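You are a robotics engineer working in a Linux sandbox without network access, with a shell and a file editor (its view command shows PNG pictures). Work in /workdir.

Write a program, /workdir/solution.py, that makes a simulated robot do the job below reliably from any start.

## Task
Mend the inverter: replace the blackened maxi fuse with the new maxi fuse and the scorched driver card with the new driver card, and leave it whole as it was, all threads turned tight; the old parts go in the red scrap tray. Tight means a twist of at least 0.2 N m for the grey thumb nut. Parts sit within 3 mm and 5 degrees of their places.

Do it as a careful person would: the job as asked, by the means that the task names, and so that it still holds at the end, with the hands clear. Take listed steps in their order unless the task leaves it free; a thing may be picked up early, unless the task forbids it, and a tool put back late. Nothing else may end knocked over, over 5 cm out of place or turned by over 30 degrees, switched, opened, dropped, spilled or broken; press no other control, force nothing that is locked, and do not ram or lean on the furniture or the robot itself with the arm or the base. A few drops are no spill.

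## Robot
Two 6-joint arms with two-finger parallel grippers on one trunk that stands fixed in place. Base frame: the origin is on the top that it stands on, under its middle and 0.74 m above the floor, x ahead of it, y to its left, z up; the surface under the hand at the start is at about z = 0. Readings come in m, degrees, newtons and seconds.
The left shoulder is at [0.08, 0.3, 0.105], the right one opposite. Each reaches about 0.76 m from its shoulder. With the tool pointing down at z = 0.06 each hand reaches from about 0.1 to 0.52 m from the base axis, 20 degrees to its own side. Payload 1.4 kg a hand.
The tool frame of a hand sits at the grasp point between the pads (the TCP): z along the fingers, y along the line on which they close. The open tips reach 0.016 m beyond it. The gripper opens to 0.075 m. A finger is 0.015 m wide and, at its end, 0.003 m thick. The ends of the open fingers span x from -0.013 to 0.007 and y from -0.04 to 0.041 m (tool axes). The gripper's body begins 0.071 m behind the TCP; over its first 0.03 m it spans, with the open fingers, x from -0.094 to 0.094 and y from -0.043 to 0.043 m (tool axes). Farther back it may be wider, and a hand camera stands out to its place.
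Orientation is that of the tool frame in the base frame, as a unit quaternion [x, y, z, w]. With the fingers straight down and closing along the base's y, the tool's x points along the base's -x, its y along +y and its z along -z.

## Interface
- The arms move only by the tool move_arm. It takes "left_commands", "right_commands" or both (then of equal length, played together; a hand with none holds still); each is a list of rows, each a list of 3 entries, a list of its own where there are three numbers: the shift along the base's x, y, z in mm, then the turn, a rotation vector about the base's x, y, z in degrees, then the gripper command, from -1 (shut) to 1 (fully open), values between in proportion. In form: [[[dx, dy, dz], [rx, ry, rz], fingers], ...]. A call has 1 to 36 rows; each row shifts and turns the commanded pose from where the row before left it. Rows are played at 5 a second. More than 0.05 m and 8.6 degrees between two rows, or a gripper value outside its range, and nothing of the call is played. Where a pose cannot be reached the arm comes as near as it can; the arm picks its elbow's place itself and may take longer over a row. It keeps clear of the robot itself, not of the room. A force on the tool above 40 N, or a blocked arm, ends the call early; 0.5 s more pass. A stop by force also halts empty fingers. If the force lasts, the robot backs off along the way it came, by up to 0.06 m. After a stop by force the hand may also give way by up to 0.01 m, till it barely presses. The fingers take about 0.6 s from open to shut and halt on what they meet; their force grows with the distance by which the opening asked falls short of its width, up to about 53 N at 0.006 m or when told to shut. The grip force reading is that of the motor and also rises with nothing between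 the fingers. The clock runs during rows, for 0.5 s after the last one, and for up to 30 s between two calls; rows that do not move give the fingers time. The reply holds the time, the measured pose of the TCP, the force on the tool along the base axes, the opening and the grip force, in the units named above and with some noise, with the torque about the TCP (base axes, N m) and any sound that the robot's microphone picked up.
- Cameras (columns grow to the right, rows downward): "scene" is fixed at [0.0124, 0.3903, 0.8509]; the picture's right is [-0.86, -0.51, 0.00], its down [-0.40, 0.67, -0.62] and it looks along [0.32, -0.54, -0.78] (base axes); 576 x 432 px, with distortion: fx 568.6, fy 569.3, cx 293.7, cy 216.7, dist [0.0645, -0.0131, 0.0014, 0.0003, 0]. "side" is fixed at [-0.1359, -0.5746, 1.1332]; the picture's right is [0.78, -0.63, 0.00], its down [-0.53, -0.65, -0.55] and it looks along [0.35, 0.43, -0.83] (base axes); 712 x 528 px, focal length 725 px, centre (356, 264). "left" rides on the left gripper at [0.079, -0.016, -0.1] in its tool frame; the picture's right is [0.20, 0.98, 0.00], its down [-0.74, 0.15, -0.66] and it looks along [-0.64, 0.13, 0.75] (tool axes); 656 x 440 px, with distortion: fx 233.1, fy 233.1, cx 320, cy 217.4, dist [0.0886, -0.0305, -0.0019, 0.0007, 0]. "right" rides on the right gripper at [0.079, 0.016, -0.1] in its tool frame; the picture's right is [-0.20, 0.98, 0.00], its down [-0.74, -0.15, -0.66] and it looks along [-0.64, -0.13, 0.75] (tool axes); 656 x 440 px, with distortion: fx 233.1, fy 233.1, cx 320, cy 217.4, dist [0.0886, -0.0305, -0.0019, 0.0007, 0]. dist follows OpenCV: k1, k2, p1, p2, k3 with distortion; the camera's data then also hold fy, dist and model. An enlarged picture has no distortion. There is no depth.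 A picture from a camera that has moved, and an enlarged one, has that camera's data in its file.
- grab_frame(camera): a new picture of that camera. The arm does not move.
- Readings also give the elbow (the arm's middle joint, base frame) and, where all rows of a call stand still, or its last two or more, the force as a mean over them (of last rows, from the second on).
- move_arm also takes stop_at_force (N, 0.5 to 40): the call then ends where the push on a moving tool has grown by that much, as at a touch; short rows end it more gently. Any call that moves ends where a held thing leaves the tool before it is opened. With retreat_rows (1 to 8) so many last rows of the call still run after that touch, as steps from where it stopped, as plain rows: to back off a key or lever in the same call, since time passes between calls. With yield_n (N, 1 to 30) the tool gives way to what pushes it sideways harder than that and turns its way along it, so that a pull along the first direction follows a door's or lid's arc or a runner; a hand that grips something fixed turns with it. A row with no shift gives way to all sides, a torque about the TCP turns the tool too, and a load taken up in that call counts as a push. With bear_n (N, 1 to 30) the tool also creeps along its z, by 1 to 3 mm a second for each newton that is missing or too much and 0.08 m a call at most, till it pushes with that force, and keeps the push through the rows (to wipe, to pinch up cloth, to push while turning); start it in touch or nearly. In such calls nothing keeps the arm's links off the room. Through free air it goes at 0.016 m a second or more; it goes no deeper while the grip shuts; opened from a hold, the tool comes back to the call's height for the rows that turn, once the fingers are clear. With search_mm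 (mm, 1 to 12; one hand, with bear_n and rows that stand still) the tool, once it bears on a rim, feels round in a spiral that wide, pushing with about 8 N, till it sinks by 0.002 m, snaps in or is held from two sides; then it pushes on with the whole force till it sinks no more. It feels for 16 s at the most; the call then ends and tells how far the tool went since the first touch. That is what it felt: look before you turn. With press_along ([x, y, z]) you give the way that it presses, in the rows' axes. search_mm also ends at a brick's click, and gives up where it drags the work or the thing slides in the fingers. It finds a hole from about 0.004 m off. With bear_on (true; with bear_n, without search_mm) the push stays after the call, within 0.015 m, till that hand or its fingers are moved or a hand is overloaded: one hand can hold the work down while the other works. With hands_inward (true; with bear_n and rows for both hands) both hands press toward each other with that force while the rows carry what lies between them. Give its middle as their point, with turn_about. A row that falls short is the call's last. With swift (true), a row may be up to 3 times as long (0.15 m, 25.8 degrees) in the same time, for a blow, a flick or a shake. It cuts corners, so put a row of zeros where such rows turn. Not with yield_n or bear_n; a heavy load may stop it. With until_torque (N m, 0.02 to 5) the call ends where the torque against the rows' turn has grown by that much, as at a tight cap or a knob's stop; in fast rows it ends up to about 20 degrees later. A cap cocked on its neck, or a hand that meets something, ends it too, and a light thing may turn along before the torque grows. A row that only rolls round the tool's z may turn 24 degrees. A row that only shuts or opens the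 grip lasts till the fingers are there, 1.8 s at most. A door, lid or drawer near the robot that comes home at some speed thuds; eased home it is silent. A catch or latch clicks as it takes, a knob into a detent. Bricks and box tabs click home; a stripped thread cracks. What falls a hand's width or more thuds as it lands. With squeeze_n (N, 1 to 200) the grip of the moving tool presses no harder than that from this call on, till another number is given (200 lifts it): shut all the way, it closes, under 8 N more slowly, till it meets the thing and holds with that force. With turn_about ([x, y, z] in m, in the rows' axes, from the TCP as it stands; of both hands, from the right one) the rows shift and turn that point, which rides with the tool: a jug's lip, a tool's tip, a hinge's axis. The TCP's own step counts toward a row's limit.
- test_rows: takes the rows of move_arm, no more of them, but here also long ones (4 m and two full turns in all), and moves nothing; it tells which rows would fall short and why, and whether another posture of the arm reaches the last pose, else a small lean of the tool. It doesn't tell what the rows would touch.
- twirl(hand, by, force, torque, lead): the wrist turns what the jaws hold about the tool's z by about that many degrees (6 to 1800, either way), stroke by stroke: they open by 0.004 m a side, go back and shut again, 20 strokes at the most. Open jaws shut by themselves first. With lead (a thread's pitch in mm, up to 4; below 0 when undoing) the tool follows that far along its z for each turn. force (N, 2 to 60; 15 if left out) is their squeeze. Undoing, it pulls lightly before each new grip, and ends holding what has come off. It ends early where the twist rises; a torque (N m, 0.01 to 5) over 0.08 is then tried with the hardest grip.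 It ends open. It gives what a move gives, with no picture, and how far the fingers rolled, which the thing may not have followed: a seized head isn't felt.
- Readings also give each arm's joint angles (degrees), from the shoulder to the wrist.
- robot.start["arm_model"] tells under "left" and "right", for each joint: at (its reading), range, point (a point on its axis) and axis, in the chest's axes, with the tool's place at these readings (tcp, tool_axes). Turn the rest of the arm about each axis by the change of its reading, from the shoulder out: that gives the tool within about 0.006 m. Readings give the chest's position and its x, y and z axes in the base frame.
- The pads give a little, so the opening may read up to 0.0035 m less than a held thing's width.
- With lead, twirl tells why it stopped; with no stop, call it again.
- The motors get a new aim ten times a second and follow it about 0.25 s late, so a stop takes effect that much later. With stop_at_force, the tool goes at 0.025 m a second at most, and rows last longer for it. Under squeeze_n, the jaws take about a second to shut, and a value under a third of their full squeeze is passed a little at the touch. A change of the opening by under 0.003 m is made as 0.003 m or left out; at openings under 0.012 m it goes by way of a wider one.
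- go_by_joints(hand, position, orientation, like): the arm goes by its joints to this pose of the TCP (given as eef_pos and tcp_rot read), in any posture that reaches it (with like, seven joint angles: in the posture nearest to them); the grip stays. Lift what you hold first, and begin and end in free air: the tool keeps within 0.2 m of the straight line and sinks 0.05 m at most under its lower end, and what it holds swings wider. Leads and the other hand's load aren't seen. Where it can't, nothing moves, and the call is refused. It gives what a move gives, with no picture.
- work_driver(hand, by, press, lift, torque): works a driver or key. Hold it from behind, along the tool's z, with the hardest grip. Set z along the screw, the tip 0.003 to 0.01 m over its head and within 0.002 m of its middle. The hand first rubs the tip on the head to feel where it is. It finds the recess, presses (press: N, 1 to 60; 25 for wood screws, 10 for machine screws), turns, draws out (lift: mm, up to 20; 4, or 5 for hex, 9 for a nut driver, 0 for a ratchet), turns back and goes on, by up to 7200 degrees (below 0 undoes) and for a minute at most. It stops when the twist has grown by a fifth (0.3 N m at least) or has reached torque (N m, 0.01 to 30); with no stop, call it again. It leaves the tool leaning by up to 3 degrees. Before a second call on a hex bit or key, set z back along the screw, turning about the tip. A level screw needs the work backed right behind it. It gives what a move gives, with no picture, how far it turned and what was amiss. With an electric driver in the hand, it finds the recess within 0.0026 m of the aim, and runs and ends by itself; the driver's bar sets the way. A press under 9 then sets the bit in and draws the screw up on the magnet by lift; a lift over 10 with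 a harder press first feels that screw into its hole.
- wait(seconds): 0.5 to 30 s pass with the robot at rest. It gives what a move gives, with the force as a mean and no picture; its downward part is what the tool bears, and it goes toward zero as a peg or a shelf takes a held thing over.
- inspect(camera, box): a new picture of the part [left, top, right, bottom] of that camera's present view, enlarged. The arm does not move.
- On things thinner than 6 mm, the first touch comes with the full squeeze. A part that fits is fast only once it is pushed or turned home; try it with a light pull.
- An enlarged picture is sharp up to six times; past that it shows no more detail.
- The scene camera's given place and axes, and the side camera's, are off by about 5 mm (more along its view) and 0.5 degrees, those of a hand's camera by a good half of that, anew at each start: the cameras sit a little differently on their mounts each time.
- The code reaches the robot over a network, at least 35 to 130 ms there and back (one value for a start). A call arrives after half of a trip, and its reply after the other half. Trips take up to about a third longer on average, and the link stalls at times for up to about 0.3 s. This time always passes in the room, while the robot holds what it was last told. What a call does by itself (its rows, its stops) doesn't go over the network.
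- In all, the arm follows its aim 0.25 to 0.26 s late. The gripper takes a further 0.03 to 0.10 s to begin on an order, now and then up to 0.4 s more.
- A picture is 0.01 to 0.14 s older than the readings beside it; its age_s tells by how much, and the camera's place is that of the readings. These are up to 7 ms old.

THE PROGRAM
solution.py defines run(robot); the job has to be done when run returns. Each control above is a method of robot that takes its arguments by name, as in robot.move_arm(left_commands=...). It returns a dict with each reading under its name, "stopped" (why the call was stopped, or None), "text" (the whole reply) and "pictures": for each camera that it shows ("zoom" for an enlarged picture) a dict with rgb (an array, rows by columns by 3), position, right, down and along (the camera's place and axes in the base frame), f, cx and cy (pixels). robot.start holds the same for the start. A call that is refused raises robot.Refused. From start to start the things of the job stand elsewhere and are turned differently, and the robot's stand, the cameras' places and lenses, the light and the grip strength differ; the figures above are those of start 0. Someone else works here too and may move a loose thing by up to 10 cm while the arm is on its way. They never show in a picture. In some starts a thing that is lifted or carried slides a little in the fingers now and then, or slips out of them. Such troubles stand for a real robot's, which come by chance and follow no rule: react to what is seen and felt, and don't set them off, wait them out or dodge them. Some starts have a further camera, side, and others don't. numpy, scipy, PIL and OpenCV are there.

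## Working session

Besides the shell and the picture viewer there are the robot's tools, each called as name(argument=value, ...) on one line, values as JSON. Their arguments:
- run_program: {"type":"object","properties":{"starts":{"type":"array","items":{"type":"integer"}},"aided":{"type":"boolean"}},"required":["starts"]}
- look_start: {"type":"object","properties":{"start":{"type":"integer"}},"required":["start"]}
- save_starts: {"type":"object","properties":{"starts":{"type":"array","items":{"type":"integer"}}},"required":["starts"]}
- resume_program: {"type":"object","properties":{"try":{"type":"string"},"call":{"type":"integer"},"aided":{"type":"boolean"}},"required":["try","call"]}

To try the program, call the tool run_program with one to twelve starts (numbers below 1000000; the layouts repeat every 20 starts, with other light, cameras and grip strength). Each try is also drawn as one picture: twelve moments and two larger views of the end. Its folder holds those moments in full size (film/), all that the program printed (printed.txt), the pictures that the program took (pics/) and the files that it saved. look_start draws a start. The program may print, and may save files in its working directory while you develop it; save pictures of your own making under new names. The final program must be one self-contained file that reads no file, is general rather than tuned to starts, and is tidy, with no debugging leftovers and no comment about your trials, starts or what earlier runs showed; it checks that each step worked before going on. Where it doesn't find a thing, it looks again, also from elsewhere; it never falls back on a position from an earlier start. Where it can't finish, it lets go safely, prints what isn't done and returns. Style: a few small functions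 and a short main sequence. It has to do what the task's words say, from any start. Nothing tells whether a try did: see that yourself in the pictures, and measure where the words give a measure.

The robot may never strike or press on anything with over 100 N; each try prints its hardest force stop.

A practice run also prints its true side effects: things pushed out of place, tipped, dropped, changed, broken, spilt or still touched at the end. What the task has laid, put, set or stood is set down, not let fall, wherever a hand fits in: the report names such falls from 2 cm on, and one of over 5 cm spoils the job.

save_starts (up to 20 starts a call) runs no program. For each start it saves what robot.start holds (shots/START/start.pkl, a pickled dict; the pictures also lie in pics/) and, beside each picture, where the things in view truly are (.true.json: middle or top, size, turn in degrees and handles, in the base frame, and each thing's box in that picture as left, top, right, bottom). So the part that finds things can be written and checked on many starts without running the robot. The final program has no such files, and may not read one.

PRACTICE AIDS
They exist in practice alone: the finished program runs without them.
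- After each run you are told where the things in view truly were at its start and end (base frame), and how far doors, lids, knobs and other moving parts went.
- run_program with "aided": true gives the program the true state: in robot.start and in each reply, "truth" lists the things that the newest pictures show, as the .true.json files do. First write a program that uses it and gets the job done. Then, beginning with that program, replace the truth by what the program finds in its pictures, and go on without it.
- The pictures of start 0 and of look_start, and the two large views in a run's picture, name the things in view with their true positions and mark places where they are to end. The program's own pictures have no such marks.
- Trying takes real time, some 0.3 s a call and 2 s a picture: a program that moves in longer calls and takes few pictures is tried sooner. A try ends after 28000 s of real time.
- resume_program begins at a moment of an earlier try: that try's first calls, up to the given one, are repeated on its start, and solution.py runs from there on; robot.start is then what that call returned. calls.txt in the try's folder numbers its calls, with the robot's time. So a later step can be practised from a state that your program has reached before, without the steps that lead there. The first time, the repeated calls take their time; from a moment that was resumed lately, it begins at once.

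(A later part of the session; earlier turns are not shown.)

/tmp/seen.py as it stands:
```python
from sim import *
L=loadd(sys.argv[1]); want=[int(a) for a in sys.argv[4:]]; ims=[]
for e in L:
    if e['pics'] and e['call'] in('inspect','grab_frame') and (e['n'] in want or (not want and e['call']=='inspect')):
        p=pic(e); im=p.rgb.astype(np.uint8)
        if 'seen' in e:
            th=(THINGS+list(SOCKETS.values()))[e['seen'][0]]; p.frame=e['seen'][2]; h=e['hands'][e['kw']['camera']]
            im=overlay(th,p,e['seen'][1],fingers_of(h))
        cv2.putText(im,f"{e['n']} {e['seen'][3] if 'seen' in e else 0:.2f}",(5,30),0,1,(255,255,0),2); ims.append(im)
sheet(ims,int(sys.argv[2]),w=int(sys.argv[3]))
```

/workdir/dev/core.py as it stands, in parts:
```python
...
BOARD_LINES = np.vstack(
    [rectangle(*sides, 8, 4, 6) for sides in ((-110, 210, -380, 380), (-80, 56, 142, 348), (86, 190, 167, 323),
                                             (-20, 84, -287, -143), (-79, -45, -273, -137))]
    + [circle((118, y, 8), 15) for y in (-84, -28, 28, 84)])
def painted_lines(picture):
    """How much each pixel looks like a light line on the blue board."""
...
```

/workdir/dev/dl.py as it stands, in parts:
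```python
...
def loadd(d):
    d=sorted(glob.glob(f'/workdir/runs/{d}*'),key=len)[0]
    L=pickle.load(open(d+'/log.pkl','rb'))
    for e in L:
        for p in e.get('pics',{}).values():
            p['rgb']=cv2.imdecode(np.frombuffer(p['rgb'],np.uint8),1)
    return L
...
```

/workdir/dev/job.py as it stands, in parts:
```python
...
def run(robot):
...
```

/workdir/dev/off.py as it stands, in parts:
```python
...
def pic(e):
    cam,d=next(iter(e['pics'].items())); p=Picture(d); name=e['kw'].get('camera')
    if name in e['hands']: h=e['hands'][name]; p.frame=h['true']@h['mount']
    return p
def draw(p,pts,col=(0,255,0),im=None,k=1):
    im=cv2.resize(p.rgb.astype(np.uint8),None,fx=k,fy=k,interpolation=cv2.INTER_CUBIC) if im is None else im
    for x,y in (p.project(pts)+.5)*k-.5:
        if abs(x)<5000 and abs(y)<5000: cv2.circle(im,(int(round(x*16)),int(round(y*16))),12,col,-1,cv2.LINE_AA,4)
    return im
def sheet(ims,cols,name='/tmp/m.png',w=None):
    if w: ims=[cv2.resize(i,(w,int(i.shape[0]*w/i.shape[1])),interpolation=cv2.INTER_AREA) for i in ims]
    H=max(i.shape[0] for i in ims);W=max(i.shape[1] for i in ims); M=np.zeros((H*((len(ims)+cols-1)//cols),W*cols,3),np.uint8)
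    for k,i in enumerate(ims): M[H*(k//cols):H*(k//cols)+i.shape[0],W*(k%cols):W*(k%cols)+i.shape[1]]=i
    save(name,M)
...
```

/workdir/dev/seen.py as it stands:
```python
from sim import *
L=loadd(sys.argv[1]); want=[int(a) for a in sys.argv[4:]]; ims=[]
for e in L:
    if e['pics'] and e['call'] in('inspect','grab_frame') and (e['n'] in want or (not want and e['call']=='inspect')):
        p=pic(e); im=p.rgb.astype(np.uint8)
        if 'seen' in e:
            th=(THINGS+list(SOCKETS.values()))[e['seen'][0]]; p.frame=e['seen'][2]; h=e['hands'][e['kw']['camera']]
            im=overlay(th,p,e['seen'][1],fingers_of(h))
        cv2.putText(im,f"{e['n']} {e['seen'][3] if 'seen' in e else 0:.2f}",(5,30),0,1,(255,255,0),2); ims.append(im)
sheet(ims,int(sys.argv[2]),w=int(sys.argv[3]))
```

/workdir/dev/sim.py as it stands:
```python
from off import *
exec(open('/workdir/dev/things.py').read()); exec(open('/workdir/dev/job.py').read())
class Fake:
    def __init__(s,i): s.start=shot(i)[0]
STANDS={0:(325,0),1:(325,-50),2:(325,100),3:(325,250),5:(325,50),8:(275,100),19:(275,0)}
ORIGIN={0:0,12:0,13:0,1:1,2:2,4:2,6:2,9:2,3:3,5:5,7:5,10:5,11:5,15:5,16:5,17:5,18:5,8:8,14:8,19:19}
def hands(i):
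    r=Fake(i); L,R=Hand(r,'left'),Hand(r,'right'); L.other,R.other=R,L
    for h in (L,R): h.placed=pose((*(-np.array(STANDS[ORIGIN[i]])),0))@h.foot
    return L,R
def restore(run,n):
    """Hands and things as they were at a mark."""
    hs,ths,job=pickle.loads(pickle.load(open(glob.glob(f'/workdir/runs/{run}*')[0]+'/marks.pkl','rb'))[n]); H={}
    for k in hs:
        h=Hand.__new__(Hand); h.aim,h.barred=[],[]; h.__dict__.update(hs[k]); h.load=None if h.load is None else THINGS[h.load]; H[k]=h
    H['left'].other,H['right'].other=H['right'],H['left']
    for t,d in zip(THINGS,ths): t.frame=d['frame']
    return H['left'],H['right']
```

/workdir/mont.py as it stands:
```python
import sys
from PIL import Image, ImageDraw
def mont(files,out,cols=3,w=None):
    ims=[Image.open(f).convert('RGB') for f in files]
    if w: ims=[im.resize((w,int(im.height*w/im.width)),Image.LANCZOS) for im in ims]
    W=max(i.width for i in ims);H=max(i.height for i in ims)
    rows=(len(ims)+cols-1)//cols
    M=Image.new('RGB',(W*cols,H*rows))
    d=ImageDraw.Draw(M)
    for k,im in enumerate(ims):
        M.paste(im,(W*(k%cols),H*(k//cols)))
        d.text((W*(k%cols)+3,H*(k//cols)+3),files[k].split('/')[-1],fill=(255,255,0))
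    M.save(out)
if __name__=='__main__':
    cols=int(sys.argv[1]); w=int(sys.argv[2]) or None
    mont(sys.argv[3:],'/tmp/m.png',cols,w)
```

```bash
cd /workdir && cat > dev/tr.sh <<'E'
#!/bin/bash
# usage: tr.sh RUN from to [width] : trace lines between two call numbers
awk -v a=$2 -v b=$3 '{n=$1+0; if($1=="====")n=$3+0; if(n>0)c=n; if(c>=a&&c<=b)print}' /workdir/runs/$1/trace.txt | sed 's/ lag \[[^]]*\]//; s/  */ /g; s/\[ /[/g; s/np.float64//g; s/move_arm //; s/hand out of reach, approached as far as the arm can/OOR/' | cut -c1-${4:-170}
E
chmod +x dev/tr.sh; dev/tr.sh 029_start40 765 795; echo; dev/tr.sh 029_start44 1 30; export PYTHONPATH=$PYTHONPATH:/workdir/dev; python3 - <<'E'
from sim import *
import subprocess
subprocess.run('python3 dev/seen.py 029_start40 3 520 773 774 775 786 787 788; cp /tmp/m.png /tmp/m1.png',shell=True)
L=loadd('029_start44'); ims=[]
for e in L[:28]:
    if e['call']=='grab_frame' and e['kw']['camera']=='right':
        p=pic(e); ims.append(draw(p,BOARD_LINES[:,:3])); ims.append(np.repeat(np.clip(painted_lines(p)*800,0,255).astype(np.uint8)[...,None],3,2))
sheet(ims[:4],2,w=656)
E
python3 mont.py 1 1400 /tmp/m1.png /tmp/m.png
```

```text
765 settle False l p[-0.4 0.5 116.5] e[-0.8 0.7 0.2][0.2 0.2 0. ] F [-6.2 5.1 -5.3] w 15.6 52.7
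766 glide l p[0.1 0. 104.9] e[-0.2 0.3 3.7][-0.1 -0.1 0. ] F [5.6 -5.6 0.3] w 15.6 53.3
767 push [-0. -0. -5.] l p[-0.4 0.3 104.2] F [0.6 1. 2. ] w 15.6 52.9
767 on [-0.8 0.6 1. 0.1 -0. -0. ] l p[-0.4 0.3 104.2] F [0.6 1. 2. ] w 15.6 52.9
769 jaws 34 l p[-0.1 -0.3 105. ] F [-0.8 1.7 -2.4] w 33.7 0.1
770 glide l p[3.1 -4.4 156.6] e[3.1 -4.2 8.6][-1.9 -1.8 -0. ] F [-5.3 4.9 -4.2] w 33.7 0.1
==== mark 770 step 14 screw a nut on t=1120
chose gap 6.0 cost 0.0 44 yaw -29 pitch 15 [114.9 85.2 27.7] (25.8,)
772 travel l p[116. 85.4 62.8] e[1.1 0.2 5.1][-0.2 -0.6 -0. ] F [-0.1 -0.3 2.6] w 43.9 0.2
773 fix l 110 [0.3 1.1 0.3 -0.1 -0.2 -0. ]
774 seen nut 0.32 [113.2 85.9 22.7 -2.4 0.9 -29.2] change [-3.6 1.4 -2.3] [-2.1 1.5 0.1]
775 glide l p[110.9 87.1 46.4] e[-0.4 0.4 3. ][0. -0.2 0.1] F [-0.1 1.2 1.8] w 43.9 0.0
777 settle True l p[111.5 86.6 43.9] e[0.2 -0.1 0.5][0.1 -0.1 0. ] F [-5.6 3.3 -0.8] w 43.9 0.1
778 glide l p[111. 86.9 25.2] e[-0.2 0.2 -0.2][0. -0.1 0. ] F [0.6 -1.1 2.9] w 43.9 0.0
779 jaws 0 l p[111. 86.9 25. ] F [-1.9 0.7 3. ] w 0.0 39.7
Trouble: the fingers have missed the nut.
782 jaws 14 l p[111.4 86.7 25.3] F [0.8 1. -0.7] w 13.9 0.2
783 glide l p[116.6 83.4 140.7] e[5.3 -3.3 2.7][-0.8 -1.4 0. ] F [-8. 3.9 -3.6] w 13.9 0.0
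chose gap 6.0 cost 0.0 44 yaw -29 pitch 15 [111.4 86.9 25.4] (25.8,)
785 travel l p[110.7 87.1 55.8] e[-0.7 0.2 0.4][0.2 0.3 0. ] F [-0.7 -1.4 1.9] w 43.9 0.0
786 fix l 99 [-0.3 -0.4 0.3 0.1 -0. 0.1]
787 seen nut 0.41 [109. 87.7 28.5 -0.5 2.6 -29.2] change [-4.3 2. 5.8] [2.2 1.1 0. ]
788 glide l p[106.6 89.2 47.4] e[-0.5 0.2 -1.8][0.2 0.4 0.1] F [6.7 -4.8 1.8] w 43.9 0.0
790 settle True l p[107.4 89. 48.3] e[0.3 0.1 -0.9][0.1 0.2 0.1] F [-1.6 -0.1 -3.5] w 43.9 0.1
791 glide l p[106.9 89.2 33. ] e[-0.1 0.3 1.7][-0.1 -0.2 0.1] F [0.2 -0.1 4.3] w 43.9 0.1
792 jaws 0 l p[106.7 88.9 32.7] F [-1.7 1.8 1.6] w 0.0 40.6
Trouble: the fingers have missed the nut.
795 jaws 14 l p[106.7 88.9 31.3] F [-0.3 -0.4 -0.8] w 13.9 0.0

5 travel l p[-18.1 260. 133.9] e[1.9 0. -1.1][-0.1 -0.1 -0. ] F [4.5 -0.6 1.9] w 75.1 0.1
6 jaws 75 l p[-18.2 260.1 133.9] F [4.3 -1.2 2.5] w 75.1 0.1
8 jaws 50 l p[-18.3 260.8 133.9] F [4.4 -0.4 2.1] w 49.9 0.0
10 jaws 25 l p[-18.3 260.9 133.6] F [5.9 0.2 3. ] w 24.9 0.0
11 cal True [-1.92, -1.82, 0.55, -0.16, -0.11, 0.07]
13 fix l 253 [0.2 0.9 0.4 1.4 2. 2.9]
16 travel r p[-19.7 -469.9 135.4] e[0.3 0.1 0.4][-0.1 0.3 0. ] F [5.6 0.3 2.7] w 75.1 0.1
17 jaws 75 r p[-19.7 -469.9 135.3] F [4.7 0. 2.3] w 75.1 0.1
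19 jaws 50 r p[-19.3 -469.8 134.9] F [4.7 -0.8 2.8] w 49.9 0.0
21 jaws 25 r p[-19.3 -469.5 134.8] F [3.5 -0.4 1.9] w 24.9 0.1
22 cal True [1.28, 1.27, -3.68, 0.76, -0.15, 0.08]
24 fix r 57 [3.7 3.3 0.9 -0.2 0.1 1.1]
26 fix r 60 [4.6 4.7 1.3 0.1 -0.3 0.9]
28 fix r 31 [3.1 2.1 0.9 0.7 0.4 1.6]
Trouble: the right camera does not show the board.
```

View /tmp/m.png

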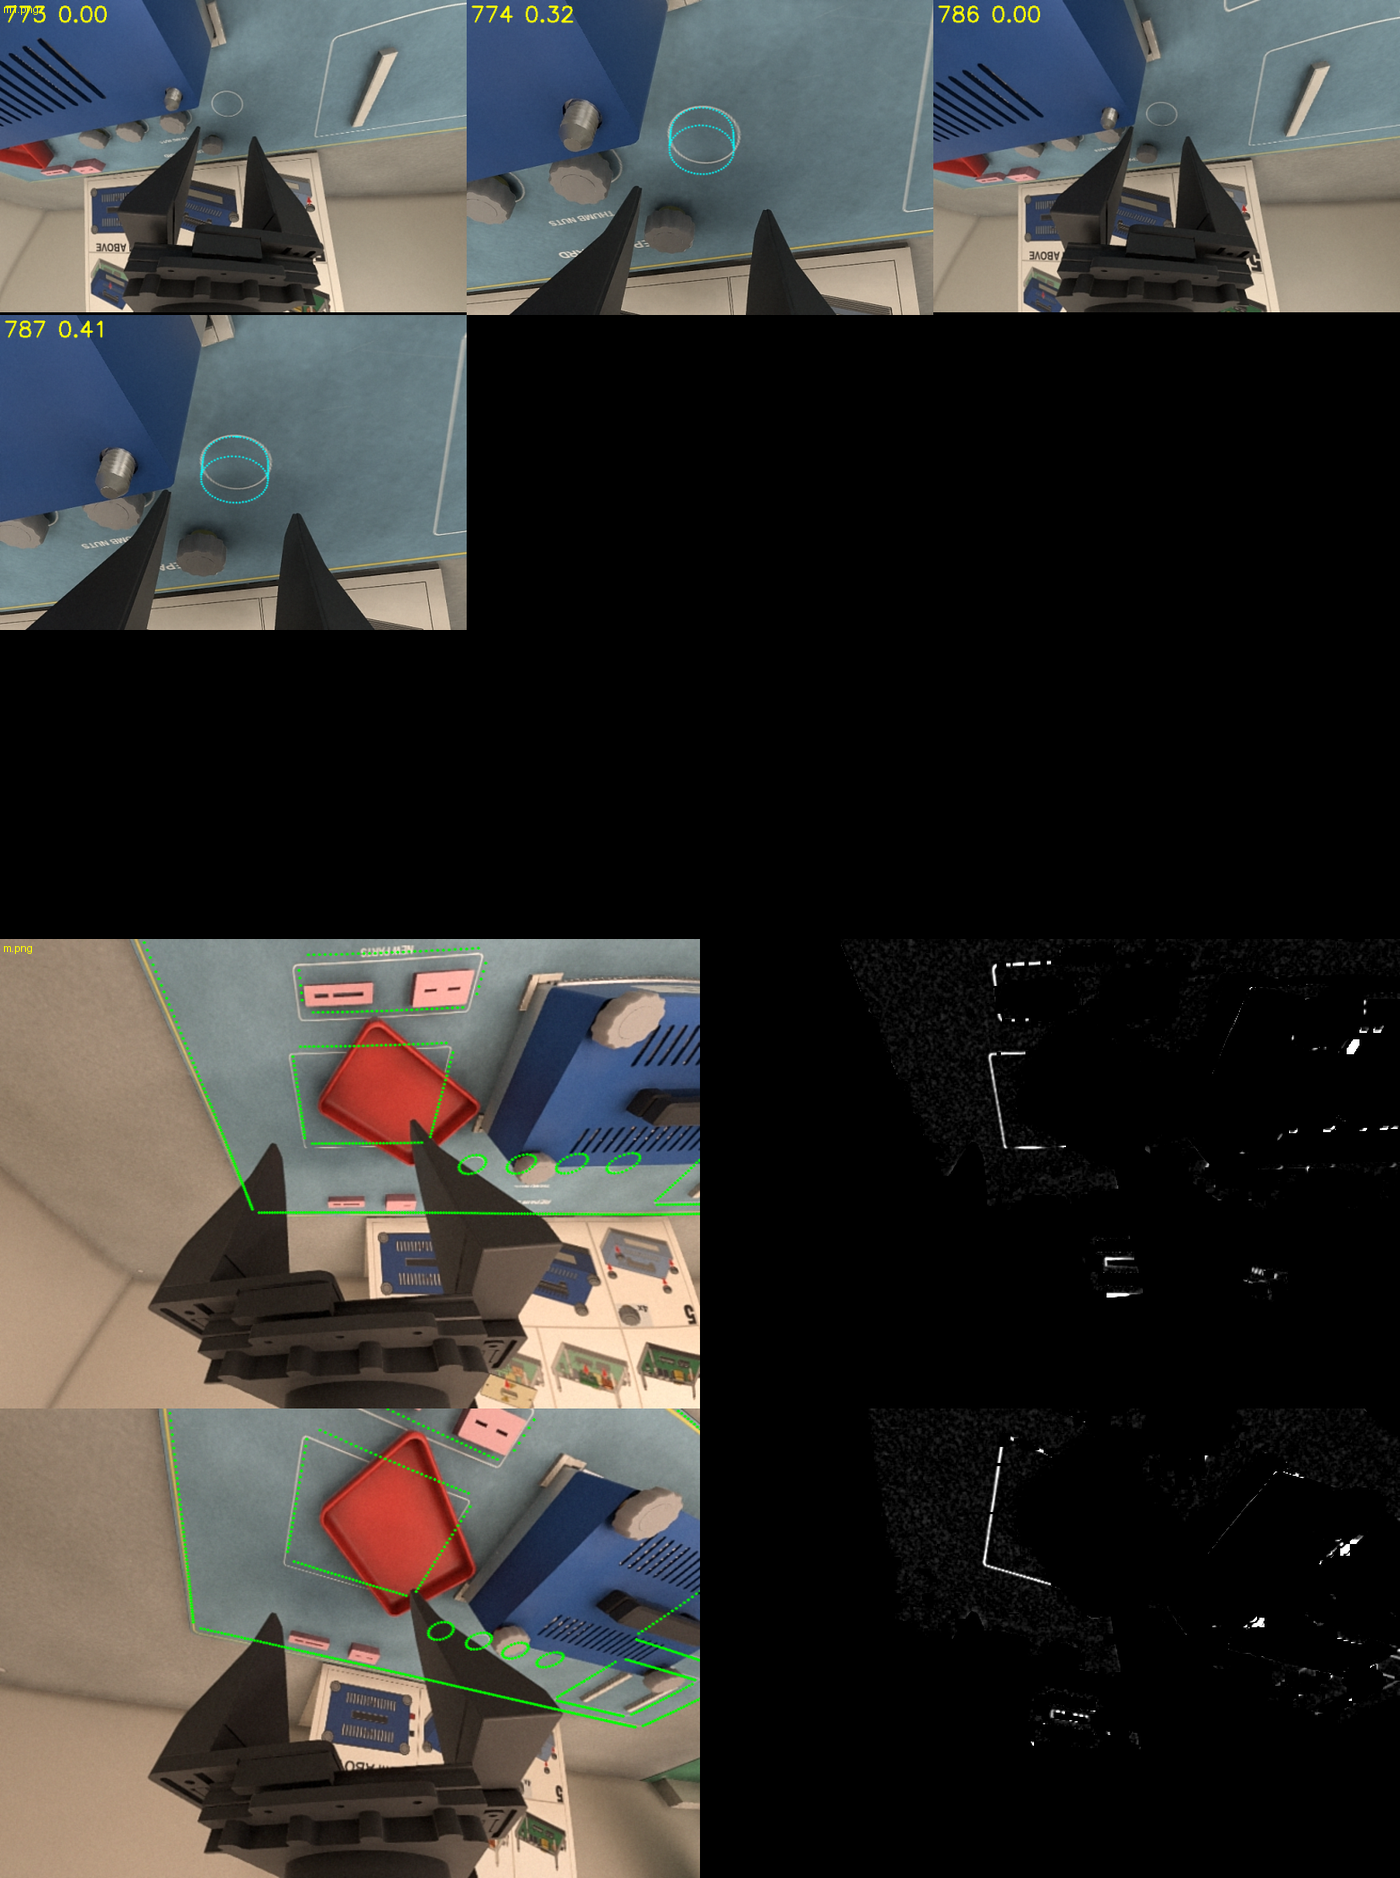

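```bash
cd /workdir && wc -l dev/*.py && ls runs | tail -12
```

```text
    43 dev/base0.py
   709 dev/core.py
   644 dev/core_old.py
   114 dev/dbg.py
    25 dev/dl.py
    25 dev/e1.py
    29 dev/e10.py
    19 dev/e11.py
    19 dev/e12.py
    19 dev/e13.py
    40 dev/e14.py
    23 dev/e2.py
    15 dev/e3.py
    22 dev/e4.py
    18 dev/e5.py
    15 dev/e6.py
    26 dev/e7.py
    12 dev/e8.py
    17 dev/e9.py
   726 dev/job.py
    77 dev/job0.py
    57 dev/job1.py
    61 dev/kin.py
    18 dev/kin0.py
    10 dev/marks.py
    99 dev/new.py
    30 dev/off.py
   103 dev/parts.py
     1 dev/r.py
    11 dev/r2.py
    10 dev/seen.py
    18 dev/sim.py
   166 dev/things.py
    78 dev/vis0.py
  3299 total
025_start19
026_start19
027_start19
028_start19
029_start40
029_start41
029_start42
029_start43
029_start44
029_start48
029_start49
029_start50
```

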